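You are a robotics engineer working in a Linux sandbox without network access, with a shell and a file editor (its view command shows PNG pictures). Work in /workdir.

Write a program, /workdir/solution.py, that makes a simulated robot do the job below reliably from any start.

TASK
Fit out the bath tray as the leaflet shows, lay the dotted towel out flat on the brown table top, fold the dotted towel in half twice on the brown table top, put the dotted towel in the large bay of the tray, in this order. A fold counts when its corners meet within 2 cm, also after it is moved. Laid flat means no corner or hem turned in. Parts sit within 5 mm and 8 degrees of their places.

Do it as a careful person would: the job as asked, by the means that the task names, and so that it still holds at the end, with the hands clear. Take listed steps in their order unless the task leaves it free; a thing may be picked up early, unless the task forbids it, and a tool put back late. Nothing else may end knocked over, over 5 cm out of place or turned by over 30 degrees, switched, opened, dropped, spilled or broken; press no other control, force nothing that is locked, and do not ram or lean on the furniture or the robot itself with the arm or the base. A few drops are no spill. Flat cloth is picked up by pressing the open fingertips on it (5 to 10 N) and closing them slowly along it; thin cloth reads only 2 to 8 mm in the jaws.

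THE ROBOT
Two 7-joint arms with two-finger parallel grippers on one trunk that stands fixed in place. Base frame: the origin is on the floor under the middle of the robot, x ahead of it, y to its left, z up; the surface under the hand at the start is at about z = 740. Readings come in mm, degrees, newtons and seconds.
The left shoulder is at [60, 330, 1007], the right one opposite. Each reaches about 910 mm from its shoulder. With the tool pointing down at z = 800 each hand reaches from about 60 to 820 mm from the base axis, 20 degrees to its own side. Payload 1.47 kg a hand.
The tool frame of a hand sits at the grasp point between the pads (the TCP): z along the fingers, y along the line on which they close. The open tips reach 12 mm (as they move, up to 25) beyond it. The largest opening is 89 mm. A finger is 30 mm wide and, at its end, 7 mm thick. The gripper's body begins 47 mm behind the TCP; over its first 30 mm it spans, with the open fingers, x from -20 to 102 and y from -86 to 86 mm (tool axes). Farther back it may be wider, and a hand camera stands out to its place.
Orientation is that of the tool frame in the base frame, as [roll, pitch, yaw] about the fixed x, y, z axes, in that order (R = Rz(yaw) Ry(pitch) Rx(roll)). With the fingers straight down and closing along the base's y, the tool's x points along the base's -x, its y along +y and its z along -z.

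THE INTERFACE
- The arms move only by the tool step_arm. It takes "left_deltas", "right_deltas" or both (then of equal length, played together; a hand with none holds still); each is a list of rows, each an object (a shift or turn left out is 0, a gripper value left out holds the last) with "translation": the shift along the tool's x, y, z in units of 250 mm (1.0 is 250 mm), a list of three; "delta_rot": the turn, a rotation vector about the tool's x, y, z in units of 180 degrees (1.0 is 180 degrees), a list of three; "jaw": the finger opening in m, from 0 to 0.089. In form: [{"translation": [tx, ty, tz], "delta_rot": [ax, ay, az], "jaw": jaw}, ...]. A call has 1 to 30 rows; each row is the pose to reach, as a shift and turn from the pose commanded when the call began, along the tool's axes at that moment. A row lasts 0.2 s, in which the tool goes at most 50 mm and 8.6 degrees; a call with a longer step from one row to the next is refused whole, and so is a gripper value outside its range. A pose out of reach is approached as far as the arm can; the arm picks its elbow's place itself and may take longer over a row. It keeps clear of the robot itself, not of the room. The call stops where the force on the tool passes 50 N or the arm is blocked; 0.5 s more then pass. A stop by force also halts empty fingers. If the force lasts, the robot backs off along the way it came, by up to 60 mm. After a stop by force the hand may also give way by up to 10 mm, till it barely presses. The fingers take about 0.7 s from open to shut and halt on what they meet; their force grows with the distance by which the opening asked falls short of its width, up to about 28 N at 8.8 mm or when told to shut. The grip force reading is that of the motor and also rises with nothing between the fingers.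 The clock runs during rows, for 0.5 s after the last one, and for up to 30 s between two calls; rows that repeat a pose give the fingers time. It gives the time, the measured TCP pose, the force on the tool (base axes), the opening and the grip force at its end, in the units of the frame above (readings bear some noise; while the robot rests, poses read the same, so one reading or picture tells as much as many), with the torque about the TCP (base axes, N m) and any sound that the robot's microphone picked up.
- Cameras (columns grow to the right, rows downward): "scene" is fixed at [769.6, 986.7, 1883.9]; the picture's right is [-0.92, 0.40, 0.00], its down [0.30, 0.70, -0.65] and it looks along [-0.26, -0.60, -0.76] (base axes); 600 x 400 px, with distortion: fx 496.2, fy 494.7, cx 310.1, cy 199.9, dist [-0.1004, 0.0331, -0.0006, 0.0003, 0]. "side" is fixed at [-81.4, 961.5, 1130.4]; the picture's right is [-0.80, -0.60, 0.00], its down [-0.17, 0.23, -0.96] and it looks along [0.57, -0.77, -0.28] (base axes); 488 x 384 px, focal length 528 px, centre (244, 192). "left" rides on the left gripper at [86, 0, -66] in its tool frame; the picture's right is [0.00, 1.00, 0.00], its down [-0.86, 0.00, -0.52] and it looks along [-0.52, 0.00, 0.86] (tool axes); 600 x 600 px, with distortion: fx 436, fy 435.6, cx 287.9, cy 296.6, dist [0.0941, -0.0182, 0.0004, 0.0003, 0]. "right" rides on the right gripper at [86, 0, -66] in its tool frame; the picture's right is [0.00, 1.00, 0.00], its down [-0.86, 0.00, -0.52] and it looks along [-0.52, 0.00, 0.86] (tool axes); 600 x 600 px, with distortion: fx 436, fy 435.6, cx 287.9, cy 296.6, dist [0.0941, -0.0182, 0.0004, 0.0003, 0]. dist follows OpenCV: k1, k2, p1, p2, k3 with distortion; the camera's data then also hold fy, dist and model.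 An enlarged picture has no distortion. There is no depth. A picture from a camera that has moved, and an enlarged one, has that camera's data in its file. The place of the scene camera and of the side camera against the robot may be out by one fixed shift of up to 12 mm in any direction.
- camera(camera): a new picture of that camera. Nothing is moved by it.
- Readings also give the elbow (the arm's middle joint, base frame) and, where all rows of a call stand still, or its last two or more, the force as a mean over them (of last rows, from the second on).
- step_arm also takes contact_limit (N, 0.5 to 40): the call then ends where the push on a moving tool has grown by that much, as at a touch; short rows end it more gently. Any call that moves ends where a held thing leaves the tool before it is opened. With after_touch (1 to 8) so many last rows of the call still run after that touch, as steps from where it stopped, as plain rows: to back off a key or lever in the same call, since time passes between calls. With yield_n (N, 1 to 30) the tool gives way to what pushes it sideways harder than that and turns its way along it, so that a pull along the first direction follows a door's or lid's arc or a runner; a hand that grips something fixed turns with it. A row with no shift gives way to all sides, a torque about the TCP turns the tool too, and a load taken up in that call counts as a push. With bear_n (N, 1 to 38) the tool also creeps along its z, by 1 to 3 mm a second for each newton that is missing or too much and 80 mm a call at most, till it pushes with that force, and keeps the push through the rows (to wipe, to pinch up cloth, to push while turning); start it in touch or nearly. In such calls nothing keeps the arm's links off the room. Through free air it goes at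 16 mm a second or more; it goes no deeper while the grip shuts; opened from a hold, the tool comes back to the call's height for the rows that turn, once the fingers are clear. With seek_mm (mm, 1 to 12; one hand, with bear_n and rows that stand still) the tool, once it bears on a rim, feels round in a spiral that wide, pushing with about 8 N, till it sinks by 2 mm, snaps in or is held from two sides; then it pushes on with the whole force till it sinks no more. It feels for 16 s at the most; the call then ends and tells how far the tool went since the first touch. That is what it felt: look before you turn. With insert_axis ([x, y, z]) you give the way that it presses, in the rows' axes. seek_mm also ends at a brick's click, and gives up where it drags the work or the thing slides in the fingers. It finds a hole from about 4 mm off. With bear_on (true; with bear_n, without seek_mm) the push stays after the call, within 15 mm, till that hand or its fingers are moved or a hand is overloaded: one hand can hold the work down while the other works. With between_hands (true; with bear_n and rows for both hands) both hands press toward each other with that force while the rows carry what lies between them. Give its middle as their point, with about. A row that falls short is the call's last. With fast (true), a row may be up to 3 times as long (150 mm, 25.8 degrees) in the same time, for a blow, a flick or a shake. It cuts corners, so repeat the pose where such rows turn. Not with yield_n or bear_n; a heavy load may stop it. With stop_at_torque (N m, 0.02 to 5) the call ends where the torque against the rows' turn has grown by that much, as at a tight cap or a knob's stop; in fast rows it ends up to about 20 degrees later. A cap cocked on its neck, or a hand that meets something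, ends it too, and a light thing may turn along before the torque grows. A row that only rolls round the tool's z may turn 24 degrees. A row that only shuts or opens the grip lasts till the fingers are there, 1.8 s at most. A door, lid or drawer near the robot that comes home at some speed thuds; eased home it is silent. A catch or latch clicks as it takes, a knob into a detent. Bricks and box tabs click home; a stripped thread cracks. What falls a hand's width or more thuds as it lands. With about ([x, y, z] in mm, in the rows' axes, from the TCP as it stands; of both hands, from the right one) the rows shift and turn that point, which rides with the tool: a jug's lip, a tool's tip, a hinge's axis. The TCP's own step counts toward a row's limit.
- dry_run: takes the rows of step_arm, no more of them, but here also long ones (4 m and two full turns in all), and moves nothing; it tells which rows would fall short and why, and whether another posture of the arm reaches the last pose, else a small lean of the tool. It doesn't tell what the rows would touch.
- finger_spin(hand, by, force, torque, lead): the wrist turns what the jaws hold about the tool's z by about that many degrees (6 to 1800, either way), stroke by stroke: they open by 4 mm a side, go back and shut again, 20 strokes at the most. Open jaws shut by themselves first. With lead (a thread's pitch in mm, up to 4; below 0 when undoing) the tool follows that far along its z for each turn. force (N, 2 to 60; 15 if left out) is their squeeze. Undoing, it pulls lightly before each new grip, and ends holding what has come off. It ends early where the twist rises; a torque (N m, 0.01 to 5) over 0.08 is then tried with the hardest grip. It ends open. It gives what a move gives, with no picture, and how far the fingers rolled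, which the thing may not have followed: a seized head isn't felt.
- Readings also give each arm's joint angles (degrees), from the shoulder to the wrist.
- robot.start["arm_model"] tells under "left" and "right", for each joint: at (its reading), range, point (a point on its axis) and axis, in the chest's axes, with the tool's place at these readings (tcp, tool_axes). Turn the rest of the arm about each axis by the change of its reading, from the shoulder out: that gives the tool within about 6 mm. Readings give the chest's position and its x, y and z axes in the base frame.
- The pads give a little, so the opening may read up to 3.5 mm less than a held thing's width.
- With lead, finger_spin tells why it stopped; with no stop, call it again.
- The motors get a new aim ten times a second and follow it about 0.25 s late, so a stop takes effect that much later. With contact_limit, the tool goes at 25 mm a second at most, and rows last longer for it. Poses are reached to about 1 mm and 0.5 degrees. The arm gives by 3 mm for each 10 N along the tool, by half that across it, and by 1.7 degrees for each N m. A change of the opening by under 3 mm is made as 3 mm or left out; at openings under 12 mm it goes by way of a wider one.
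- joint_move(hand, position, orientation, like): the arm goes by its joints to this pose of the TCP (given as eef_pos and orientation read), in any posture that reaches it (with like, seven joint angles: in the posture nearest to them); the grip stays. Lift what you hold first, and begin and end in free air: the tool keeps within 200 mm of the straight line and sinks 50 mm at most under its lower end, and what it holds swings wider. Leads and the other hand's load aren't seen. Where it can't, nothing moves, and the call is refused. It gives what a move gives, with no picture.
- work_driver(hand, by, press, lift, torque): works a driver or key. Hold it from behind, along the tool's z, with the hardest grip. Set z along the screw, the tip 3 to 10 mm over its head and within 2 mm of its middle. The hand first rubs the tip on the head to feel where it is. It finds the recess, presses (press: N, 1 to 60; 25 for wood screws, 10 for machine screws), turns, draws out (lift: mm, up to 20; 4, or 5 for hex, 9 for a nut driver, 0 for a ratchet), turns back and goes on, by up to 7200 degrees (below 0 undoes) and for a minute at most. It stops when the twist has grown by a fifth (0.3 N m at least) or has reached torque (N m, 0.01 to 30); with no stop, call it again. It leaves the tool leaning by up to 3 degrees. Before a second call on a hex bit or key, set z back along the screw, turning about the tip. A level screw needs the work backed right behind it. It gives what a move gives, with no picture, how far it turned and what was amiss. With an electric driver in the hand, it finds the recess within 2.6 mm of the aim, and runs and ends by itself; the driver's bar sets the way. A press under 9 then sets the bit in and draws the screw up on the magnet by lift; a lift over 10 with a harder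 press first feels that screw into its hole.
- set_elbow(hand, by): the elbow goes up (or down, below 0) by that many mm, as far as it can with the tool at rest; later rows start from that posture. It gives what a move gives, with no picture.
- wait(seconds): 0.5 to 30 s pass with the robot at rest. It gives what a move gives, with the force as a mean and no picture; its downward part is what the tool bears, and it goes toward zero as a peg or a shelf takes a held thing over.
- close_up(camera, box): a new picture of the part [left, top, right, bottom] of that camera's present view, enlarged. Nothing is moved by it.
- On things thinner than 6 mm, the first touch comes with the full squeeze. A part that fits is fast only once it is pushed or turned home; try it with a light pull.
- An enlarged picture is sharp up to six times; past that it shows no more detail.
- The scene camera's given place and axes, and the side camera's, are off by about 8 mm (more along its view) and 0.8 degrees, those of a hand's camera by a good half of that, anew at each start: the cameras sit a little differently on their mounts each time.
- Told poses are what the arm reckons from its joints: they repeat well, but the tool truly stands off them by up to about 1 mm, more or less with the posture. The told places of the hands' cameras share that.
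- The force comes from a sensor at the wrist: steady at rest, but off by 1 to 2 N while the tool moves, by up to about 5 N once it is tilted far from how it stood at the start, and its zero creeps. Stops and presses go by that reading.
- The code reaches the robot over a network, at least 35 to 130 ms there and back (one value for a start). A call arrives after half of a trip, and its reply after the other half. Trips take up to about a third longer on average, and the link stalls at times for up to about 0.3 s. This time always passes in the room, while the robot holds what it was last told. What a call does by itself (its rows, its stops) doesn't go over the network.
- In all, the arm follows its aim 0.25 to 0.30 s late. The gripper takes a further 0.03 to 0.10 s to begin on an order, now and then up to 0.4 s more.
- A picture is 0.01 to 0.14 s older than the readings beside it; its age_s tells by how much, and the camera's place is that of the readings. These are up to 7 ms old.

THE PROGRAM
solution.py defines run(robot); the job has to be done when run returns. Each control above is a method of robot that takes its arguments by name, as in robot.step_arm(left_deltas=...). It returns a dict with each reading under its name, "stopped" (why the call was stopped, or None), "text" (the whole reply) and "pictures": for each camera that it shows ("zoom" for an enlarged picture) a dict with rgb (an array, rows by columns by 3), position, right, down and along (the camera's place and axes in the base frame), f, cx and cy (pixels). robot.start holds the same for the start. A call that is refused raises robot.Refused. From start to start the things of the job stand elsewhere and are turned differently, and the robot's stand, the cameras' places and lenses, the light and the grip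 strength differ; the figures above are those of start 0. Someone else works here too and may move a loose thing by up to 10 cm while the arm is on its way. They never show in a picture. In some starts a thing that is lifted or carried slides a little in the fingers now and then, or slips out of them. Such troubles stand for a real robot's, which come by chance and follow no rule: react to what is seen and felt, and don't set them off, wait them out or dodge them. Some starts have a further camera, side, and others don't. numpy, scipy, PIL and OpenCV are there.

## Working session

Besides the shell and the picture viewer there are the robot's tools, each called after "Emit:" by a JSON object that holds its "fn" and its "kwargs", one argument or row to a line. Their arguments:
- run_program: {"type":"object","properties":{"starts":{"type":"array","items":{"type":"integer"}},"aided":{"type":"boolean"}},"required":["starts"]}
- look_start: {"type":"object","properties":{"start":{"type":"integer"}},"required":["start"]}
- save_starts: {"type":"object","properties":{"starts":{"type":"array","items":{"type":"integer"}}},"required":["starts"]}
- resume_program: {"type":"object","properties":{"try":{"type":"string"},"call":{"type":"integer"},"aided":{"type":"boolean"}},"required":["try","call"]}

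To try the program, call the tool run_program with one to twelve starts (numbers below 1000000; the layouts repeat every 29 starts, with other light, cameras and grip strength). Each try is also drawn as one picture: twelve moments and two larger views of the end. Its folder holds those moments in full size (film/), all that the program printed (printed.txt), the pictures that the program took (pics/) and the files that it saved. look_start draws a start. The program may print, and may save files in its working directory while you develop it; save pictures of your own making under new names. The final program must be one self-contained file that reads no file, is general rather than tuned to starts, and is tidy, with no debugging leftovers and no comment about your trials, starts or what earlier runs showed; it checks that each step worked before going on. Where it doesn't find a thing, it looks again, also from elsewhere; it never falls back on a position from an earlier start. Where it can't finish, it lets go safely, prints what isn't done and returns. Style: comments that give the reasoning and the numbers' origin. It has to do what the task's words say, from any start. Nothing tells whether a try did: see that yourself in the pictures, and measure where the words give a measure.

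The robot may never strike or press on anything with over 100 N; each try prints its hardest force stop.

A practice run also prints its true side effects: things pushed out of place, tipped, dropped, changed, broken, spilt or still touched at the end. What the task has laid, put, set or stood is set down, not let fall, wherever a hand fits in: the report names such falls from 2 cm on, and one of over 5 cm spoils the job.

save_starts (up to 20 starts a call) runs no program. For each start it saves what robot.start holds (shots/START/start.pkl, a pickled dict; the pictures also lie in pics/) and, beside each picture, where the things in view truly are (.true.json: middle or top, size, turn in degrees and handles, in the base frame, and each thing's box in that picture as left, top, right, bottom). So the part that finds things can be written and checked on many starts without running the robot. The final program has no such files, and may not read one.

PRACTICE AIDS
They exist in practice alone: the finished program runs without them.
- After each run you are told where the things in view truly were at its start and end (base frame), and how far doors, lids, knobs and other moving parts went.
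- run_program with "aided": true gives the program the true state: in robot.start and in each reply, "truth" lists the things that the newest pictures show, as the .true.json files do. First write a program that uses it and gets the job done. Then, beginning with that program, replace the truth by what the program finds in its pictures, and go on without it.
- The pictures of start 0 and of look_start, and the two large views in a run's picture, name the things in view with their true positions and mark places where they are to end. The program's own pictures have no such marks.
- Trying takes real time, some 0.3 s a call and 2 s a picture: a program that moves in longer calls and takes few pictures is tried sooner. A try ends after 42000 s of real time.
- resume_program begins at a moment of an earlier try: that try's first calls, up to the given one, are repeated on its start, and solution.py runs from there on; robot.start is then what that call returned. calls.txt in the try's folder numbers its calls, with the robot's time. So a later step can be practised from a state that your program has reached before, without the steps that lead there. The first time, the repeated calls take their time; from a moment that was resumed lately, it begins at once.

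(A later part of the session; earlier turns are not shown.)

```bash
cd /workdir; cat tools/mv.py | head -20; python3 tools/mv.py 3 500 057_start357:70 057_start357:73 057_start357:74 057_start357:76 057_start357:79 057_start357:80; sed -n '/^\[372 /,/^\[414 /p' runs/057_start357/log.txt | cut -c1-260 | grep -v "look " | head -70
```

```text
#!/usr/bin/env python3
"""mv.py cols w run:view ...  raw views from several runs, with true corners marked"""
exec(open('/workdir/tools/vload.py').read())
ims=[]
for a in sys.argv[3:]:
    r,n=a.split(':'); r=r if '_' in r else os.environ.get('RUN','047')+'_start'+r
    v=view_of(r,int(n)); im=v.rgb.astype(np.uint8).copy()
    t=v.raw.get('dotted towel')
    if t and not os.environ.get('NOMARK'):
        for k,p in enumerate(v.project(np.array(t['own_corners'],float))):
            if abs(p).max()<2000: cv2.circle(im,tuple(int(x) for x in p),7,[(255,0,0),(0,200,0),(255,0,255),(255,160,0)][k],2)
    cv2.putText(im,a,(5,22),0,.8,(0,255,0),2); ims.append(im)
tile(ims,int(sys.argv[1]),'/tmp/v/a.png',int(sys.argv[2]))
[372 797s 1963r]   tops [<C- 434,-54 a44 s1.00 f1.0>,<C+ 445,358 a-48 s0.93 f0.7>]
[372 797s 1963r] TOP view70 area 0.513 [[433,-50,747],[442,-49,746],[438,359,741],[443,356,749]] open 0.5 top 756.0  frame [[434,-53],[440,361],[594,-54],[598,359]] sides [160,158,414,413] blunt [1,5,0,1] tips [<C- 434,-54 a44 s1.00 f1.0>,<pt 593,-61 a128 s0.2
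[372 797s 1963r]   askew 4.7 [-0.8,-1.0] 0.7 -0.2
[372 797s 1964r]   askew 8.8 [4.7,-2.4] 4.8 -1.7
[372 797s 1964r] > take_by_faces [<pt 434,-53 a45 s1.00 f1.0>] [right:S[<pt 370,-53 a90 s1.00 f1.0>,-1] l45 b24] 743.8
[372 797s 1964r] > slide {right:<pt 473,-13 a90 s1.00 f1.0>} {right:[[-63.4,0.0]]} 743.8 0
[373 802s 1967r]   . step_ r11 [474.7,-14.1,827.2,-180.2,-0.2,0.2] F[0.2,-0.1,0.3] w0.0 g22 q[24,21,14,115,-6,45,42]
[374 802s 1968r]   . step_ r1 [472.5,-11.8,784.5,-180.0,0.0,-0.1] F[0.1,0.1,0.3] w0.0 g22 q[26,25,12,116,-8,39,44]
[375 804s 1974r]   . step_ r6 [473.1,-13.9,766.4,-180.0,0.0,-0.1] F[0.6,-0.2,1.4] w0.0 g22 q[26,28,12,117,-9,37,44]
[375 804s 1974r]   . stopped: stopped in row 6 (right hand): the force on the tool changed by as much as was asked; the 
[376 808s 1993r]   . step_ r13 [408.5,-12.1,780.3,-180.0,0.1,0.4] F[0.2,-0.2,0.1] w0.0 g22 q[28,19,14,128,-8,34,48]
[377 809s 1994r]   . step_ r2 [408.4,-12.8,855.4,-180.0,-0.1,-0.2] F[0.3,-0.4,-0.3] w0.0 g22 q[27,9,16,126,-4,46,45]
[378 817s 1999r]   . step_ r30 [425.6,-83.0,850.5,0.2,0.2,44.9] F[-0.4,0.0,1.1] w89.0 g0 q[-71,63,81,146,-46,24,-136]
[379 817s 2001r]   side [367.2,-41.3] [0.0,11.9] [[365,-43,739],[374,-43,739],[447,359,741],[452,356,749]]
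[380 821s 2005r]   . step_ r16 [370.8,3.4,738.6,-0.2,-0.2,44.9] F[0.1,-0.3,1.4] w89.0 g0 q[-26,51,45,144,-52,-15,-124]
[381 823s 2012r]   . step_ r7 [369.5,5.1,785.0,-0.1,0.4,45.2] F[-0.3,-0.1,1.0] w89.0 g0 q[-36,48,56,147,-54,-9,-120]
[382 827s 2039r]   . step_ r16 [370.6,-33.0,764.3,0.2,-0.1,45.2] F[-0.3,1.0,5.1] w2.9 g23 q[-44,53,54,148,-58,-6,-125]
[382 827s 2039r] > take
[382 827s 2039r] > take left:[<pt 505,-41 a90 s1.00 f1.0>,1] 54
[383 830s 2059r]   . step_ l6 [505.2,-24.1,904.5,180.2,0.2,-0.1] F[0.2,0.0,0.3] w89.0 g0 q[26,23,15,99,-7,59,43]
[384 830s 2060r]   side [505.2,-72.2] [0.0,-30.9] [[378,-41,772],[386,-37,768],[444,356,741],[446,350,749]]
[384 830s 2060r] > close_on left:[<pt 505,-72 a90 s1.00 f1.0>,1] 54
[385 831s 2069r]   . step_ l3 [504.3,-53.7,783.5,179.8,-0.3,0.0] F[0.3,-0.2,0.3] w54.1 g0 q[30,36,13,99,-10,46,47]
[386 833s 2083r]   . step_ l7 [505.4,-55.0,764.4,179.8,-0.1,0.1] F[0.4,-0.5,1.5] w54.1 g0 q[30,39,12,98,-11,44,48]
[386 833s 2083r]   . stopped: stopped in row 7 (left hand): the force on the tool changed by as much as was asked; the c
[387 837s 2109r]   . step_ l14 [505.5,-32.2,766.7,180.1,0.3,4.5] F[0.3,-1.2,4.4] w9.0 g23 q[31,37,10,99,-13,47,49]
[388 839s 2122r]   . step_ l2 [504.3,-15.3,783.8,180.0,-0.4,0.3] F[0.4,-0.2,0.5] w8.3 g23 q[27,32,12,105,-10,44,44]
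[388 839s 2122r] PINCHED {left:8.3}
[389 839s 2124r] PEEK held [[378,-41,773],[386,-37,768],[446,351,741],[448,346,749]] {right:[370,-15,743],left:[504,-15,759]}
[390 844s 2158r]   . step_ l19 [565.3,-78.5,906.8,180.0,0.4,-6.6] F[0.1,-0.2,0.2] w8.3 g23 q[26,36,15,79,-4,61,40] r19 [438.4,-84.9,916.8,0.1,-0.3,13.2] F[-0.2,-0.4,0.6] w2.6 g22 q[-63,41,99,130,-37,54,-123]
[391 844s 2159r]   stray [-21.4,-13.6] mate [413.8,71.4] [[446,-87,927],[454,-87,922],[413,65,741],[416,60,749]]
[392 847s 2178r]   . step_ l9 [539.7,19.7,808.3,180.2,0.1,-30.3] F[-0.6,-0.4,0.7] w8.3 g23 q[-3,30,32,117,28,27,0] r9 [413.5,15.5,815.5,0.0,0.2,0.3] F[-0.1,-0.3,0.3] w2.6 g22 q[-17,38,66,120,-45,52,-105]
[393 847s 2179r] PEEK laid [[421,15,826],[429,14,822],[413,65,741],[416,60,749]] {right:[414,16,791],left:[540,7,784]}
[393 847s 2179r] > withdraw {left:[0.0,1.0]}
[394 851s 2209r]   . step_ l12 [539.3,32.1,818.7,180.1,0.1,-30.2] F[-0.5,-0.8,0.7] w44.2 g0 q[-5,27,32,118,29,29,-1]
[395 853s 2222r]   . step_ l6 [540.5,49.2,921.6,180.1,0.1,-30.2] F[-0.3,-0.4,0.5] w44.2 g0 q[-9,14,32,115,30,44,2]
[396 853s 2223r] PEEK let [[421,15,826],[429,14,822],[413,65,741],[416,60,749]] {right:[413,15,791]}
[397 856s 2242r]   . step_ l13 [379.5,591.6,1021.0,249.3,-0.1,-0.2] F[0.3,-0.3,0.1] w89.0 g0 q[-45,-12,5,121,1,72,29]
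[398 858s 2255r]   . step_ r7 [413.1,54.8,783.0,-0.1,-0.2,-45.1] F[0.5,-0.4,-0.6] w2.6 g22 q[36,64,40,64,-50,109,-104]
[399 858s 2257r] PEEK laid [[421,61,790],[429,60,789],[413,65,741],[416,60,749]] {right:[413,38,761]}
[399 858s 2257r] > withdraw {right:[0.0,1.0]}
[400 862s 2275r]   . step_ r12 [412.4,71.0,797.4,-0.2,-0.2,-45.1] F[0.4,-0.1,-0.4] w44.2 g0 q[40,66,39,57,-50,112,-106]
[401 863s 2281r]   . step_ r5 [413.3,84.8,898.3,-0.0,-0.2,-45.1] F[0.3,-0.2,-1.2] w44.2 g0 q[47,63,37,41,-49,125,-114]
[402 863s 2282r] PEEK let [[419,79,761],[418,68,760],[413,65,741],[415,61,745]] {}
[402 863s 2282r] > stow
[403 867s 2285r]   . step_ r17 [380.0,-440.2,1020.2,-78.8,0.2,0.2] F[-0.4,0.0,0.2] w89.0 g0 q[-27,-28,6,134,3,73,-123]
[404 872s 2288r]   . step_ l14 [441.1,-17.2,980.3,180.1,20.8,-0.2] F[0.7,-0.2,0.3] w89.0 g0 q[-34,-9,79,122,-8,45,51]
[405 872s 2289r]   tops [<C+ 416,72 a-51 s1.00 f0.0>,<C+ 411,45 a-47 s0.80 f0.1>,<C+ 505,73 a-130 s0.70 f0.1>,<C- 576,8 a-133 s0.83 f0.0>]
[405 872s 2289r] TOP view79 area 0.252 [[419,79,761],[418,68,760],[413,65,741],[415,61,745]] open 0.26 top 771.0  frame [[423,-135],[412,75],[583,-115],[570,72]] sides [162,158,210,188] blunt [0,4,0,2] tips [<pt 572,76 a-132 s0.20 f1.0>,<pt 417,80 a-52 s0.20 f
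[405 872s 2289r]   askew 9.6 [4.1,-3.3] 3.7 4.8
[405 872s 2289r] > swivel [497.0,-25.8] 93.5 747.6
[406 877s 2293r]   . step_ l14 [382.7,588.8,1024.1,261.2,0.1,0.3] F[0.2,-0.1,0.3] w89.0 g0 q[-48,-13,8,121,2,72,41]
[407 880s 2295r]   . step_ r11 [499.1,-27.1,836.5,3.2,0.2,-0.1] F[-0.1,-0.7,0.3] w69.4 g0 q[6,24,31,112,-17,48,-137]
[408 882s 2298r]   . step_ r2 [496.8,-25.0,790.6,3.7,-0.3,-0.1] F[0.0,-0.5,0.3] w69.4 g0 q[8,30,29,112,-20,43,-135]
[409 884s 2307r]   . step_ r8 [497.6,-25.3,773.4,3.7,-0.3,0.1] F[0.0,-0.4,2.0] w70.1 g0 q[8,32,28,113,-22,41,-134]
[409 884s 2307r]   . stopped: stopped in row 7 (right hand): the force on the tool changed by as much as was asked; the 
[410 889s 2335r]   . step_ r23 [519.9,-1.9,791.2,-90.2,0.2,0.1] F[-0.1,-0.6,0.1] w69.4 g0 q[26,31,10,105,-8,44,-49]
[411 890s 2339r]   . step_ r2 [519.4,-2.0,870.7,-90.2,0.2,0.1] F[0.0,-0.4,-0.1] w69.4 g0 q[25,24,12,102,-6,54,-50]
[411 890s 2339r] > stow
[412 893s 2341r]   . step_ r11 [380.7,-440.3,1022.6,-144.6,0.2,-0.2] F[0.0,-0.5,0.6] w89.0 g0 q[-2,-28,-14,134,-7,74,-48]
[413 898s 2344r]   . step_ l14 [447.4,0.5,981.7,180.0,21.2,0.1] F[0.6,0.0,0.3] w89.0 g0 q[-27,-10,70,124,-8,44,49]
```

View /tmp/v/a.png

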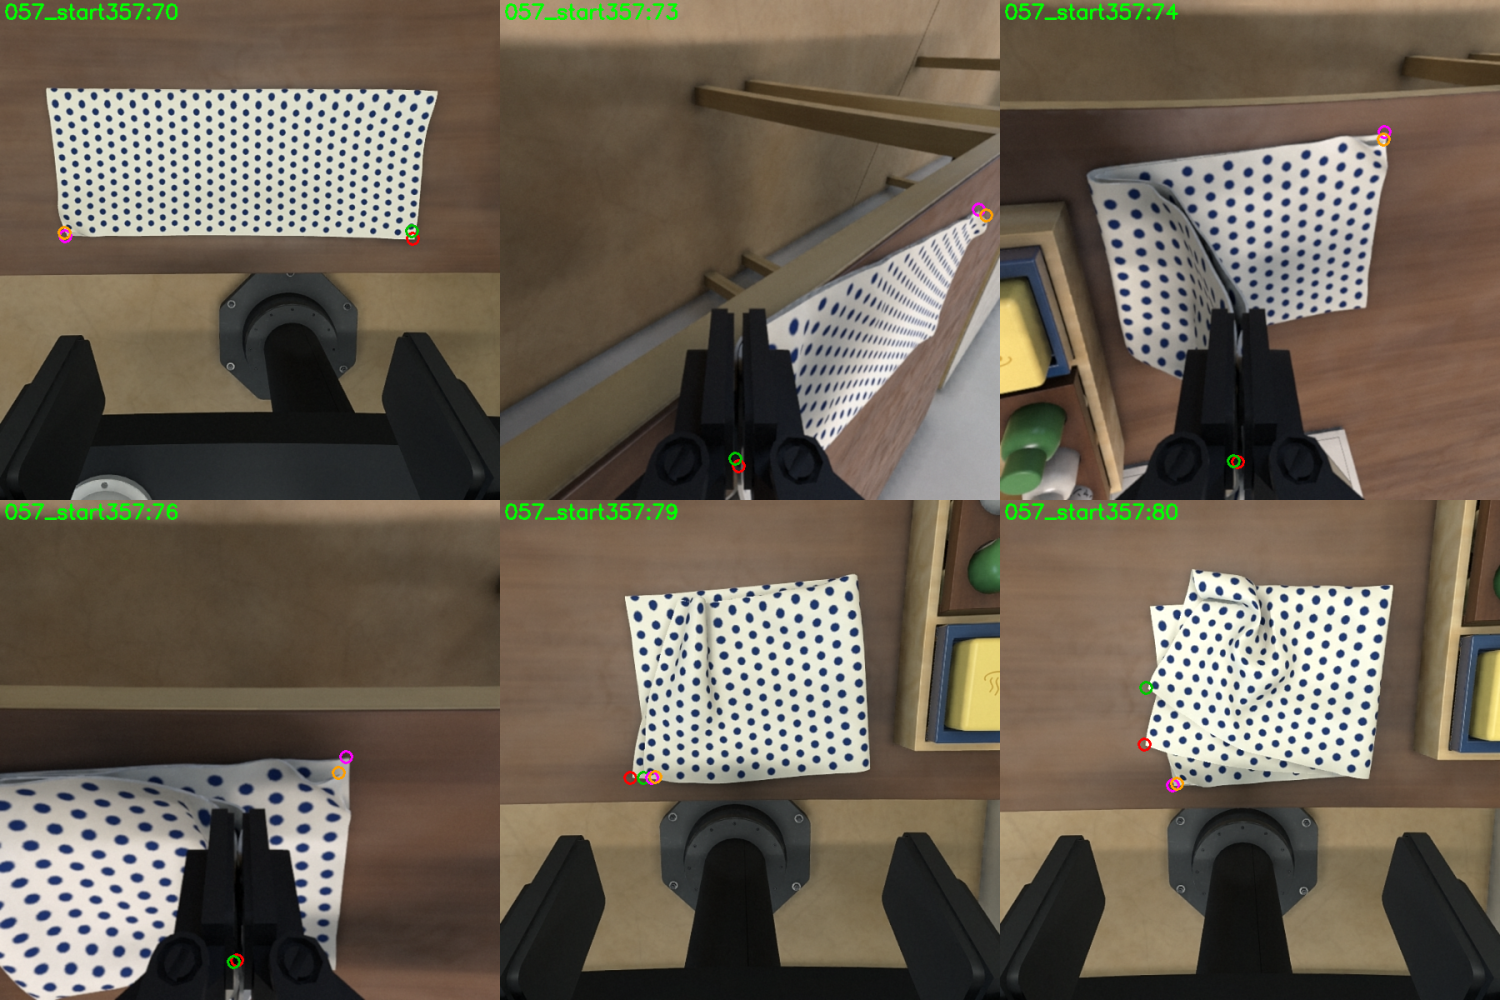

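```bash
cd /workdir; for d in runs/05[57]_start* runs/048_start*; do grep -A5 "> swivel" $d/log.txt | grep -B1 "stopped: stopped" | grep step_ | sed "s/^/${d: -12} /" | cut -c1-110; done; for s in 358 364; do echo == $s; python3 tools/dh.py 057_start$s | cut -c1-230; done
```

```text
055_start322 [361 810s 1483r]   . step_ r8 [478.3,-20.4,763.6,11.0,0.1,-0.1] F[-0.1,-0.2,2.0] w71.0 g1 q[13,30
055_start322 [370 837s 1522r]   . step_ r8 [475.2,-15.1,763.9,-72.8,0.0,0.0] F[-0.2,-0.6,1.9] w70.0 g0 q[34,28
055_start323 [353 770s 1417r]   . step_ r8 [534.3,-24.1,763.5,-179.5,0.0,-0.2] F[0.4,-0.5,0.7] w70.0 g1 q[11,3
055_start324 [328 710s 1369r]   . step_ r8 [469.4,-29.6,762.5,4.4,-0.1,0.1] F[-0.6,-0.5,1.4] w71.0 g0 q[6,30,3
055_start325 [420 964s 1844r]   . step_ r8 [498.8,-5.9,763.2,-168.3,-0.1,0.3] F[0.5,-0.3,1.9] w70.0 g0 q[0,39,
055_start325 [430 990s 1883r]   . step_ r8 [498.9,-17.4,763.3,-107.8,-0.0,0.2] F[0.7,-0.1,1.9] w70.0 g1 q[15,3
055_start326 [334 752s 1372r]   . step_ r8 [541.8,-33.2,763.0,6.1,0.2,0.1] F[-0.6,0.2,1.5] w69.9 g0 q[8,38,26,
055_start330 [371 802s 1351r]   . step_ r8 [540.2,-30.1,762.8,9.8,0.0,-0.2] F[-0.4,1.0,1.3] w70.0 g0 q[4,40,32
057_start357 [409 884s 2307r]   . step_ r8 [497.6,-25.3,773.4,3.7,-0.3,0.1] F[0.0,-0.4,2.0] w70.1 g0 q[8,32,28
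057_start384 [376 809s 2086r]   . step_ r8 [507.2,-27.2,762.8,0.7,-0.1,-0.0] F[0.3,-0.5,0.4] w69.5 g0 q[16,32,
048_start296 [388 886s 1902r]   . step_ r8 [463.3,-32.1,762.6,0.2,-0.2,-0.2] F[-0.1,-0.6,1.1] w69.9 g0 q[5,29,
048_start298 [373 856s 1777r]   . step_ r8 [526.4,-31.6,763.3,3.6,-0.2,0.3] F[0.3,0.3,0.8] w69.6 g0 q[2,38,34,
048_start302 [322 758s 1583r]   . step_ r8 [517.2,-27.4,762.8,1.2,-0.1,-0.1] F[-1.0,-0.7,1.1] w69.8 g0 q[10,35
048_start304 [374 826s 1828r]   . step_ r8 [415.7,-30.0,762.7,4.4,-0.0,0.3] F[-0.9,0.1,1.3] w70.1 g1 q[15,22,2
048_start316 [735 1653s 3846r]   . step_ r8 [428.8,-31.0,763.1,0.7,0.3,0.1] F[-0.8,-0.4,1.8] w70.0 g0 q[11,24,
048_start320 [344 761s 1612r]   . step_ r8 [470.4,-42.0,762.4,1.0,-0.2,-0.1] F[-0.3,-1.2,1.1] w70.0 g1 q[2,30,
== 358
ROOM [571.4,63.2] [6.0,320.2]
[189] v44 0.24  >takeCp S440 >lay_open
[213] v47 0.58  >takeC S364
[236] v49 1.01 256,60|564,88^11|571,471|258,466 [317,326,415,404] [0,8,14,6] >iron >iron
[247] v50 1.03 256,60|576,73^14|571,471|255,471 [325,323,413,406] [0,2,3,6] >fold >faces3545 >slide held 237,66^13|523,65^14|533,470|221,451^13 stray[24.2,-2.2] stray[19.4,6.2] >fold_again
[276] v58 0.51 300,68|290,65|284,473|286,468^13 [153,159,415,415] [5,3,1,1] >iron >fold_again
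[284] v59 0.51 293,90|290,70|284,473|286,468^13 [151,159,410,417] [3,3,2,1] >iron >fold_again
[291] v60 0.51 296,95|291,69|284,473|286,468^13 [153,159,410,417] [3,4,1,1] >unfold
[293] v61 0.52 296,95|291,69|284,473|286,468^13 [153,160,411,419] [3,3,1,1] >takepp S310 >lay_open
[319] v65 0.58  >takepC S343
[351] v69 1.00 299,21^10|550,117|569,459|258,419 [319,321,416,407] [1,13,47,1] >iron >iron
[363] v70 1.01 283,36|533,127|550,478|239,436^10 [315,323,415,416] [2,8,46,1] >iron
[371] v71 1.00 283,36|532,130|550,478|239,436^10 [314,323,415,411] [2,8,44,1] >faces3545 >slide S352
[402] v75 0.98 606,68|352,89|235,418|551,455 [292,323,418,410] [48,1,2,8] >iron >iron
[413] v76 0.98 606,68|352,89|236,418|554,460 [291,324,418,408] [47,1,2,4] >iron
[420] v77 0.98 606,68|353,91|236,418|554,460 [290,324,417,409] [47,1,2,4] >takepp S335
[450] v80 0.92 307,13^10|532,106|576,434^18|261,413 [280,326,411,412] [1,3,32,10] >iron
[459] v81 0.92 307,13|532,99|580,442|261,413 [280,338,411,406] [0,2,25,13] >iron
[467] v82 0.93 317,4|562,95|580,436^14|264,406 [284,335,413,408] [1,3,19,10] >faces3545 >slide S351
[498] v86 0.97 610,77|348,104|239,427|560,465 [288,323,409,403] [45,2,3,2] >iron
[505] v87 0.97 610,77|350,104|239,427|560,465 [289,324,415,404] [48,2,3,2] >iron
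[513] v88 1.00 591,26|331,64|228,392^-6|547,428 [311,323,418,412] [51,7,0,2] >takep >draw_out
[528] v90 0.40  >takepp S345
== 364
ROOM [565.9,63.3] [0.0,220.2]
[194] v45 0.23  >takepp S439 >lay_open
[221] v48 0.58  >takep S337
[245] v51 0.99 568,456|246,443|279,31|548,73 [302,323,413,404] [1,2,14,1] >iron
[253] v52 1.00 568,457|246,443|279,31|556,62^15 [297,323,413,405] [1,2,1,1] >faces3545 >slide S355
[287] v56 1.01 226,434|549,469|591,69^24|282,22 [304,324,417,405] [0,1,1,2] >fold >faces3545 >slide held 227,460^20|547,451|523,37|235,56^12 stray[30.8,-6.4] stray[20.6,-4.0] >fold_again
[317] v64 0.51 289,470^14|285,468|299,58|309,66 [147,159,412,416] [1,2,2,1] >iron >fold_again
[325] v65 0.51 289,471^14|285,469|296,56|315,70 [147,160,413,416] [2,1,2,1] >iron >fold_again
[332] v66 0.51 289,471^14|285,469|296,56|316,73 [147,159,413,416] [2,1,2,1] >unfold
[334] v67 0.52 289,471^14|285,469|296,56|316,73 [148,160,414,418] [2,1,2,1] >takepp S371
[364] v71 0.66 
[366] v72 0.66  >takepp S362
[397] v76 0.68 
[399] v77 0.68  >takeCp S343
[428] v81 1.00 562,460|243,429|286,22|549,87 [298,320,410,412] [1,1,18,2] >iron
[436] v82 1.01 562,460|243,429|286,22|552,73 [297,321,411,410] [1,1,13,2] >iron
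[444] v83 1.00 562,460|243,429|286,22|552,71 [294,320,411,408] [1,1,8,2] >faces3545 >slide S358
[474] v86 1.00 227,449^-4|549,472|583,72^17|277,39 [304,324,413,400] [0,3,1,1] >slide
[485] v87 1.02 227,446|548,478|585,69^16|277,39 [304,322,411,413] [0,2,1,1] >fold >faces3545 >slide held 226,458^22|543,451|524,39|238,55 stray[23.0,1.1] stray[23.0,3.8] >fold_again
[514] v95 0.51 288,479|288,476|289,66|302,72 [149,160,410,417] [1,0,2,0] >faces45 >slide side 298,483|298,479|218,73^-11|229,77 >takep
```

```bash
cd /workdir; python3 tools/mv.py 3 500 057_start358:49 057_start358:50 057_start358:58 057_start358:59 057_start364:51 057_start364:52 057_start364:56 057_start364:64 057_start364:65; sed -n '/^\[276 /,/^\[284 /p' runs/057_start358/log.txt | cut -c1-230 | grep -v "look "
```

```text
[276 587s 1429r]   tops [<C+ 292,474 a-46 s1.00 f0.3>,<C- 283,450 a-17 s0.76 f0.3>,<C- 314,115 a-11 s0.91 f0.0>,<C+ 434,58 a129 s0.74 f0.0>,<C- 316,70 a53 s0.73 f0.0>,<C+ 295,155 a22 s0.71 f0.0>]
[276 587s 1429r] TOP view58 area 0.513 [[300,68,744],[290,65,741],[284,473,741],[286,468,753]] open 0.51 top 759.0  frame [[293,60],[285,475],[446,64],[444,480]] sides [153,159,415,415] blunt [5,3,1,1] tips [<pt 445,56 a125 s0.23 
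[276 587s 1430r]   askew 27.8 [23.0,9.3] 5.0 -7.2
[276 587s 1430r]   askew 10.0 [6.9,-1.1] 3.5 -0.5
[276 587s 1430r] > iron {right:<pt 293,60 a46 s1.00 f1.0>} 743.8
[277 593s 1433r]   . step_ r15 [329.6,97.4,817.0,-223.7,-5.6,-6.0] F[-0.1,0.2,0.2] w12.5 g0 q[14,34,49,110,-27,59,120]
[278 594s 1435r]   . step_ r2 [328.6,98.4,776.0,-223.8,-5.6,-5.7] F[0.2,0.3,0.8] w12.5 g0 q[16,38,46,110,-31,54,122]
[279 598s 1448r]   . step_ r13 [314.7,82.1,777.5,-224.2,2.0,2.4] F[0.3,0.2,-0.2] w46.3 g0 q[11,28,47,126,-37,36,129]
[280 599s 1450r]   . step_ r2 [314.0,82.8,857.9,-223.9,2.6,2.2] F[0.7,-0.1,-0.2] w46.3 g0 q[2,17,58,125,-22,44,119]
[280 599s 1450r] > fold_again
[281 602s 1452r]   . step_ r15 [380.9,-540.1,1020.4,-315.4,-0.2,-0.1] F[0.3,0.5,-0.1] w88.8 g0 q[-45,-18,11,126,3,72,99]
[282 604s 1453r]   . set_e l0 [269.9,268.7,1082.2,180.3,20.8,-0.4] F[-0.5,-0.4,0.7] w88.8 g0 q[24,-71,0,151,-8,81,25]
[283 605s 1454r]   . step_ l1 [292.1,268.0,1080.8,179.7,21.0,0.1] F[-0.6,0.0,0.5] w88.8 g0 q[24,-66,-1,150,-9,77,24]
```

View /tmp/v/a.png

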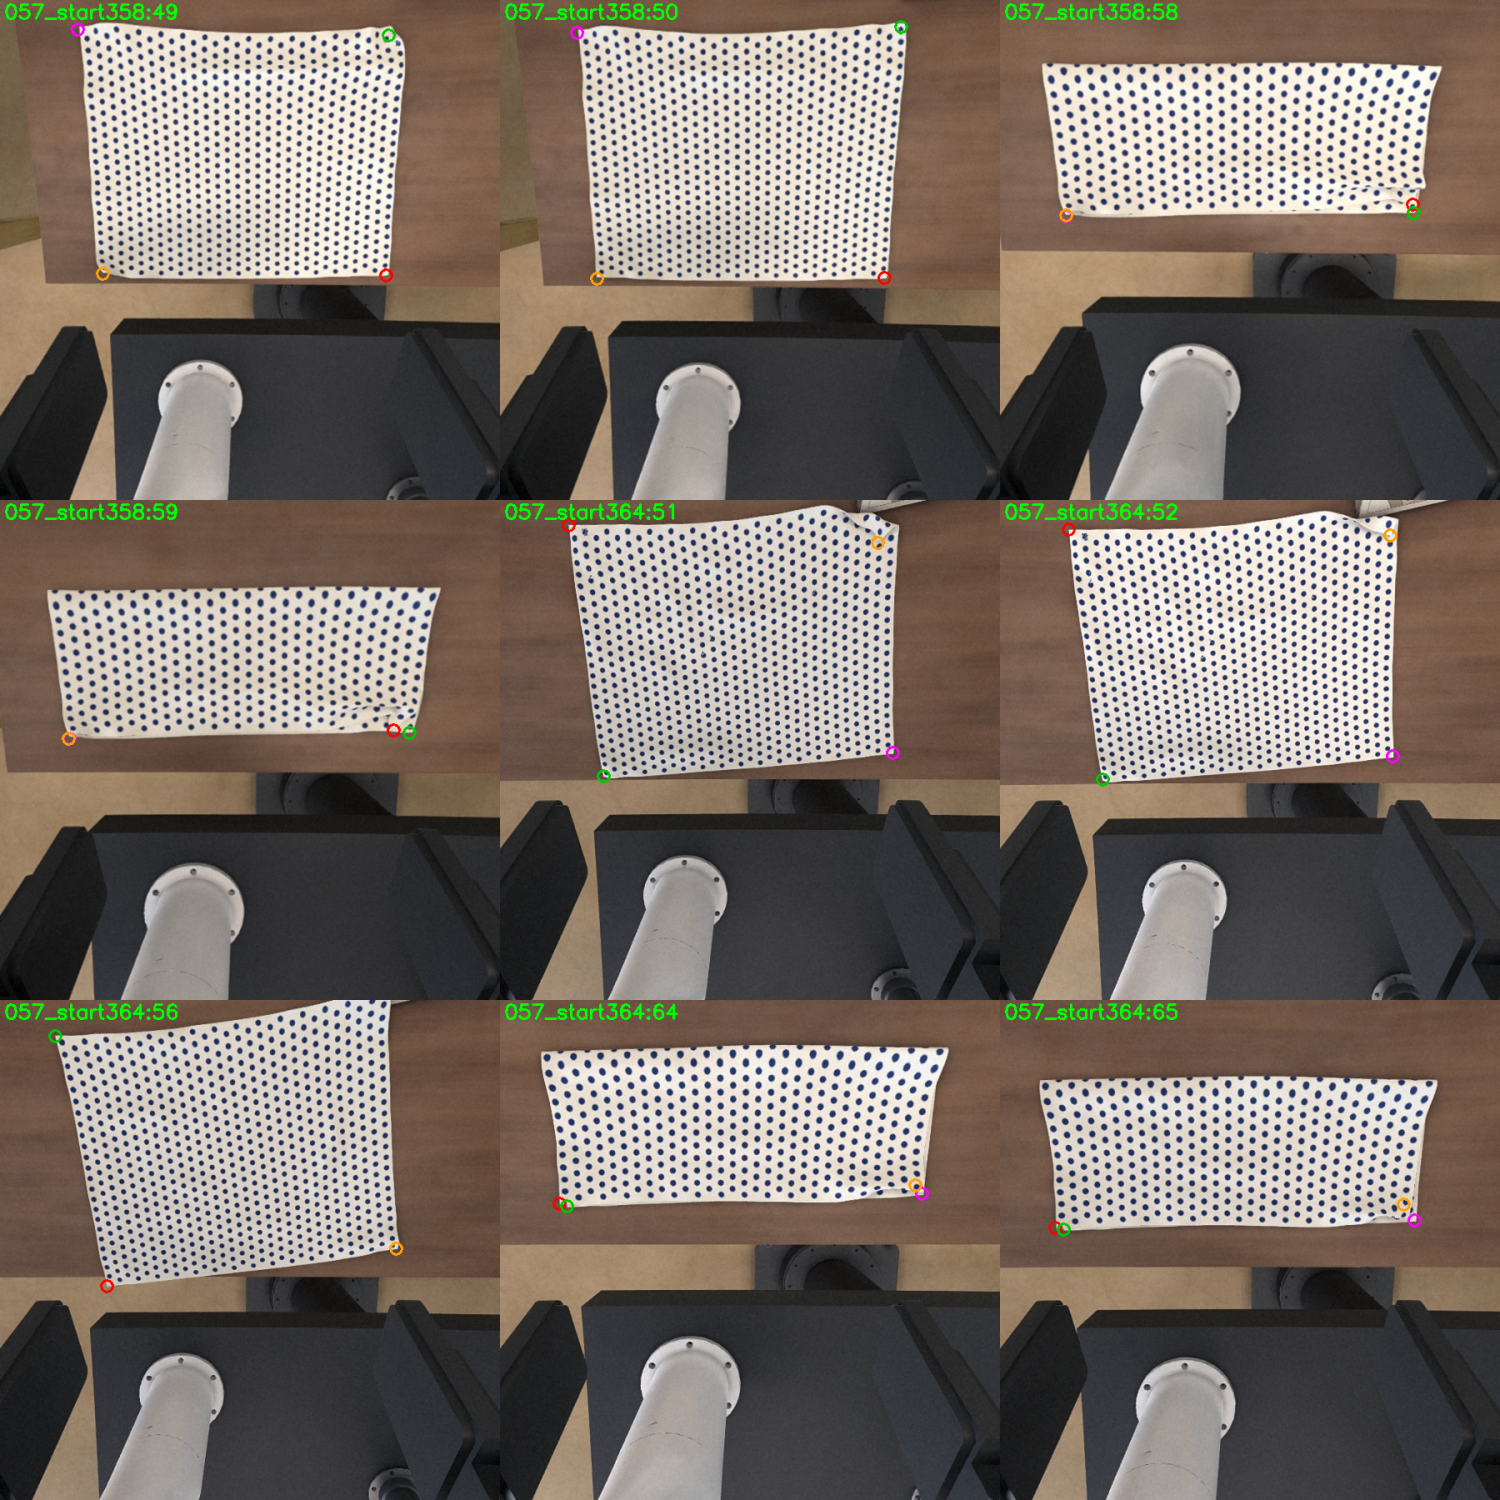

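```bash
cd /workdir; for s in 380 350; do echo == $s; python3 tools/dh.py 057_start$s | cut -c1-260; done; sed -n '/^\[17[0-9] /,/^\[30[0-9] /p' runs/057_start380/log.txt | grep -v -E "look |step_|load off|set_e" | cut -c1-250 | head -70
```

```text
== 380
ROOM [668.6,13.8] [3.0,220.0]
[319] v76 0.28  >slide !!the right hand fell short.
[333] v77 0.30  >takeCp S282 >lay_open
[356] v80 0.25  >takep S349
[376] v82 0.29 
[378] v83 0.29  >takeCp S264 >lay_open
[401] v86 0.52  >takeC S331
[424] v89 0.83 
[426] v90 0.83  >takeCC S339
[452] v93 1.00 342,6|657,20^11|667,403|361,409 [327,318,416,391] [2,11,7,4] >iron
[458] v94 1.00 342,6|657,20^11|667,403|359,412 [327,315,413,392] [2,6,7,5] >slide
[469] v95 1.02 341,7|656,9^11|668,412|359,411 [324,314,411,416] [1,6,7,3] >fold >faces4545 >slide held 325,11^22|633,20^11|634,421|322,400^17 stray[9.2,11.6] stray[19.4,12.8] >fold_again
[498] v103 0.51 375,29|378,30|385,437|384,432 [160,156,408,415] [1,3,2,3] >faces45 >slide side 317,35^-8|326,38^-13|394,440|393,436 >takep
== 350
ROOM [540.5,73.4] [24.0,180.1]
[241] v53 0.24  >takepp S439 >lay_open
[266] v56 0.62  >takeC S347
[287] v58 1.00 536,466|229,451^11|246,46|524,82^14 [306,322,413,401] [1,7,11,4] >iron
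[294] v59 1.01 536,466|229,451^11|246,46|562,65^17 [318,323,413,400] [1,7,2,5] >slide
[305] v60 1.02 538,472|229,451^11|246,46|561,60^19 [320,322,411,415] [2,7,0,2] >fold >faces45 >slide !!the left hand fell short.
[325] v63 1.01 488,503|176,451|240,52|548,97^20 [317,322,412,411] [2,6,1,2] >fold >faces45 !!the left hand fell short.
[338] v65 1.02 488,503|176,451|240,52|548,97^20 [317,322,412,411] [2,6,0,2] >fold >faces45 !!the left hand fell short.
[351] v67 1.02 488,503|176,451|240,52|548,97^20 [317,322,412,411] [2,6,1,2] >fold >faces45 !!the left hand fell short. >unfold
[364] v69 0.99 488,503|176,451|240,52|548,97^20 [286,322,413,413] [1,20,0,2] >takep >draw_out
[379] v71 0.40  >takepp S158 >draw_out
[409] v74 0.41  >takeCC S379
[437] v77 0.44 
[440] v78 0.44  >takeCp S416 >lay_open
[464] v81 0.43  >takep S316 >lay_open
[478] v83 0.32  >takep S417 >lay_open
[496] v85 0.31  >takepp !!the towel has moved.
[516] v88 0.31  >takepp S214 >draw_out
[542] v91 0.35  >takepC S334
[170 352s 640r] > insert <soap dish [446.7,-241.2,771.0] y-0.0 t0.0 s-1.00> tray
[172 356s 650r]   confirm view40 <tray [525.5,-347.9,761.0] y-0.0 t0.0 s1.38> shift [0.5,1.4,0.0] true[525.0,-348.0,761.0] y0.0 t0
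[174 361s 656r]   . stopped: stopped in row 14 (right hand): the force on the tool changed by as much as was asked; the
[174 361s 656r]   lowered to 23.7
[175 382s 701r]   seek: : [133.1, -333.9, 1296.0] right joints allow a turn about the tool's z of: [160.0, -230.0] the right tool went since the first touch: [-0.3, -0.6, -0.1] chest position: [-0.1, -0.1, 1007.2] chest axes: [[1.0, 0.0, 0.0001], [0.
[175 382s 701r]   lowered to -0.6
[179 386s 708r]   confirm view41 <tray [528.2,-347.7,761.0] y0.8 t0.0 s1.62> shift [3.1,1.5,-0.0] true[528.0,-348.0,761.0] y1.0 t0
[179 386s 708r]   recheck True <tray [525.1,-349.2,761.0] y-0.0 t0.0 s-1.00> true[528.0,-348.0,761.0] y1.0 t0
[179 386s 708r]   confirm view41 <soap dish [448.7,-240.2,771.0] y-0.2 t0.0 s1.00> shift [2.0,1.0,0.0] true[448.0,-241.0,771.0] y180.0 t0
[179 386s 709r] SEATED <soap dish [446.7,-241.2,771.0] y-0.0 t0.0 s-1.00> true[448.0,-241.0,771.0] y180.0 t0
[179 386s 711r] > pick left <soap [669.9,403.8,753.0] y25.1 t0.0 s-1.00> [669.9,403.8,769.1,205.1,0.0,0.0]
[182 394s 718r]   recheck True <soap [670.4,403.9,753.0] y25.2 t0.0 s1.34> true[670.0,406.0,753.0] y206.0 t0
[186 402s 724r]   recheck True <soap [669.0,403.2,753.0] y25.5 t0.0 s0.81> true[670.0,406.0,753.0] y206.0 t0
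[188 404s 728r] > set_down left <soap [570.6,60.0,753.0] y0.0 t0.0 s-1.00>
[190 410s 760r]   . stopped: stopped in row 13 (left hand): the force on the tool changed by as much as was asked; the 
[190 410s 760r]   lowered to 3.4
[192 412s 775r] > pick right <soap [570.6,60.0,753.0] y0.0 t0.0 s-1.00> [570.6,60.0,769.1,-180.0,0.0,0.0]
[194 417s 779r]   . joint l0 [377.4,540.2,1021.6,241.5,0.0,0.1] F[-1.0,0.5,0.7] w88.8 g0 q[-33,-19,-1,127,0,72,28]
[196 421s 783r]   recheck True <soap [569.9,61.2,753.0] y0.0 t0.0 s1.25> true[571.0,61.0,754.0] y180.0 t2
[200 426s 802r]   recheck True <soap [568.8,61.2,753.0] y-0.1 t0.0 s0.51> true[571.0,60.0,754.0] y180.0 t2
[202 433s 864r] > insert <soap [446.7,-241.2,801.0] y-0.0 t0.0 s-1.00> soap dish
[204 436s 892r]   confirm view46 <soap dish [446.5,-238.6,771.0] y3.2 t0.0 s0.10> shift [-0.2,2.6,0.0] true[448.0,-241.0,771.0] y180.0 t0
[204 436s 892r] Trying again: the soap dish is no longer where it was.
[204 436s 892r] > recover
[206 439s 913r] > set_down right <soap [570.6,60.0,753.0] y0.1 t0.0 s-1.00>
[208 446s 967r]   . stopped: stopped in row 13 (right hand): the force on the tool changed by as much as was asked; the
[208 446s 967r]   lowered to 4.2
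[212 450s 986r]   confirm view47 <tray [528.1,-347.7,761.0] y0.7 t0.0 s1.22> shift [3.0,1.5,-0.0] true[528.0,-348.0,761.0] y1.0 t0
[212 450s 986r]   recheck True <tray [525.1,-349.2,761.0] y-0.0 t0.0 s-1.00> true[528.0,-348.0,761.0] y1.0 t0
[214 452s 988r]   confirm view48 <tray [528.0,-347.7,761.0] y0.7 t0.0 s1.23> shift [3.0,1.5,-0.0] true[528.0,-348.0,761.0] y1.0 t0
[214 452s 988r]   recheck True <tray [525.1,-349.2,761.0] y-0.0 t0.0 s-1.00> true[528.0,-348.0,761.0] y1.0 t0
[214 452s 988r]   confirm view48 <soap dish [448.3,-240.3,771.0] y-0.2 t0.0 s1.01> shift [1.6,1.0,0.0] true[448.0,-241.0,771.0] y180.0 t0
[214 452s 989r] SEATED <soap dish [446.7,-241.2,771.0] y-0.0 t0.0 s-1.00> true[448.0,-241.0,771.0] y180.0 t0
[214 452s 989r] > pick right <soap [570.6,60.0,753.0] y0.1 t0.0 s-1.00> [570.6,60.0,769.1,-179.9,0.0,-0.0]
[216 456s 993r]   recheck True <soap [568.5,67.7,753.0] y-4.0 t0.0 s1.22> true[570.0,66.0,754.0] y176.0 t3
[220 460s 1005r]   recheck True <soap [568.5,67.0,753.0] y-3.3 t0.0 s0.62> true[570.0,66.0,754.0] y177.0 t3
[222 468s 1053r] > insert <soap [446.7,-241.2,801.0] y-0.0 t0.0 s-1.00> soap dish
[224 472s 1083r]   confirm view51 <soap dish [444.7,-239.7,771.0] y-3.0 t0.0 s0.03> shift [-2.0,1.5,0.0] true[448.0,-241.0,771.0] y180.0 t0
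[224 472s 1083r] Trying again: the soap dish is no longer where it was.
[224 472s 1083r] > recover
[226 475s 1111r] > set_down right <soap [570.6,60.0,753.0] y0.1 t0.0 s-1.00>
[229 484s 1186r]   . stopped: stopped in row 14 (right hand): the force on the tool changed by as much as was asked; the
[229 484s 1186r]   lowered to 7.6
[233 489s 1211r]   confirm view52 <tray [528.1,-347.9,761.0] y0.7 t0.0 s1.24> shift [3.0,1.3,-0.0] true[528.0,-348.0,761.0] y1.0 t0
[233 489s 1211r]   recheck True <tray [525.1,-349.2,761.0] y-0.0 t0.0 s-1.00> true[528.0,-348.0,761.0] y1.0 t0
[235 491s 1213r]   confirm view53 <tray [528.1,-347.7,761.0] y0.7 t0.0 s1.24> shift [3.0,1.5,-0.0] true[528.0,-348.0,761.0] y1.0 t0
[235 491s 1213r]   recheck True <tray [525.1,-349.2,761.0] y-0.0 t0.0 s-1.00> true[528.0,-348.0,761.0] y1.0 t0
[235 491s 1214r]   confirm view53 <soap dish [448.6,-240.2,771.0] y-0.2 t0.0 s0.98> shift [1.9,1.0,0.0] true[448.0,-241.0,771.0] y180.0 t0
[235 491s 1214r] SEATED <soap dish [446.7,-241.2,771.0] y-0.0 t0.0 s-1.00> true[448.0,-241.0,771.0] y180.0 t0
[235 491s 1214r] > pick right <soap [570.6,60.0,753.0] y0.1 t0.0 s-1.00> [570.6,60.0,769.1,-179.9,0.0,-0.0]
[237 496s 1219r]   recheck True <soap [569.8,75.7,753.0] y-2.9 t0.0 s0.84> true[572.0,72.0,758.0] y184.0 t19
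[237 496s 1219r] Trying again: the soap has moved.
[237 496s 1219r] > recover
[239 498s 1222r]   confirm view55 <tray [528.3,-347.8,761.0] y0.7 t0.0 s1.61> shift [3.2,1.4,-0.0] true[528.0,-348.0,761.0] y1.0 t0
[239 498s 1222r]   recheck True <tray [525.1,-349.2,761.0] y-0.0 t0.0 s-1.00> true[528.0,-348.0,761.0] y1.0 t0
[239 498s 1222r] > pick right <soap [569.8,75.7,753.0] y-2.9 t0.0 s0.84> [569.8,75.7,769.1,-182.9,-0.0,-0.0]
[241 502s 1225r]   recheck True <soap [569.6,75.6,753.0] y-0.8 t0.0 s0.89> true[572.0,72.0,758.0] y184.0 t19
[245 507s 1238r]   recheck False <soap [569.6,75.6,753.0] y-0.8 t0.0 s0.89> true[572.0,75.0,757.0] y189.0 t14
[245 507s 1238r] Trying again: the soap does not show between the fingers.
[245 507s 1238r] > recover
[249 513s 1251r]   confirm view58 <tray [528.2,-348.1,761.0] y0.7 t0.0 s1.64> shift [3.1,1.1,-0.0] true[528.0,-348.0,761.0] y1.0 t0
[249 513s 1251r]   recheck True <tray [525.1,-349.2,761.0] y-0.0 t0.0 s-1.00> true[528.0,-348.0,761.0] y1.0 t0
[249 513s 1251r] > pick right <soap [569.6,75.6,753.0] y-0.8 t0.0 s0.89> [569.6,75.6,769.1,-180.8,-0.0,-0.0]
[251 516s 1254r]   recheck True <soap [570.1,75.5,753.0] y7.8 t0.0 s1.11> true[572.0,74.0,756.0] y189.0 t10
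[255 521s 1269r]   recheck True <soap [568.6,76.1,753.0] y10.6 t0.0 s0.34> true[571.0,75.0,756.0] y191.0 t9
[257 528s 1316r] > insert <soap [446.7,-241.2,801.0] y-0.0 t0.0 s-1.00> soap dish
[259 532s 1339r]   confirm view61 <soap dish [445.9,-241.2,771.0] y-3.8 t0.0 s0.14> shift [-0.7,0.1,-0.0] true[448.0,-241.0,771.0] y180.0 t0
[259 532s 1339r] Trying again: the soap dish is no longer where it was.
[259 532s 1339r] > recover
[261 535s 1356r] > set_down right <soap [570.6,60.0,753.0] y0.2 t0.0 s-1.00>
```

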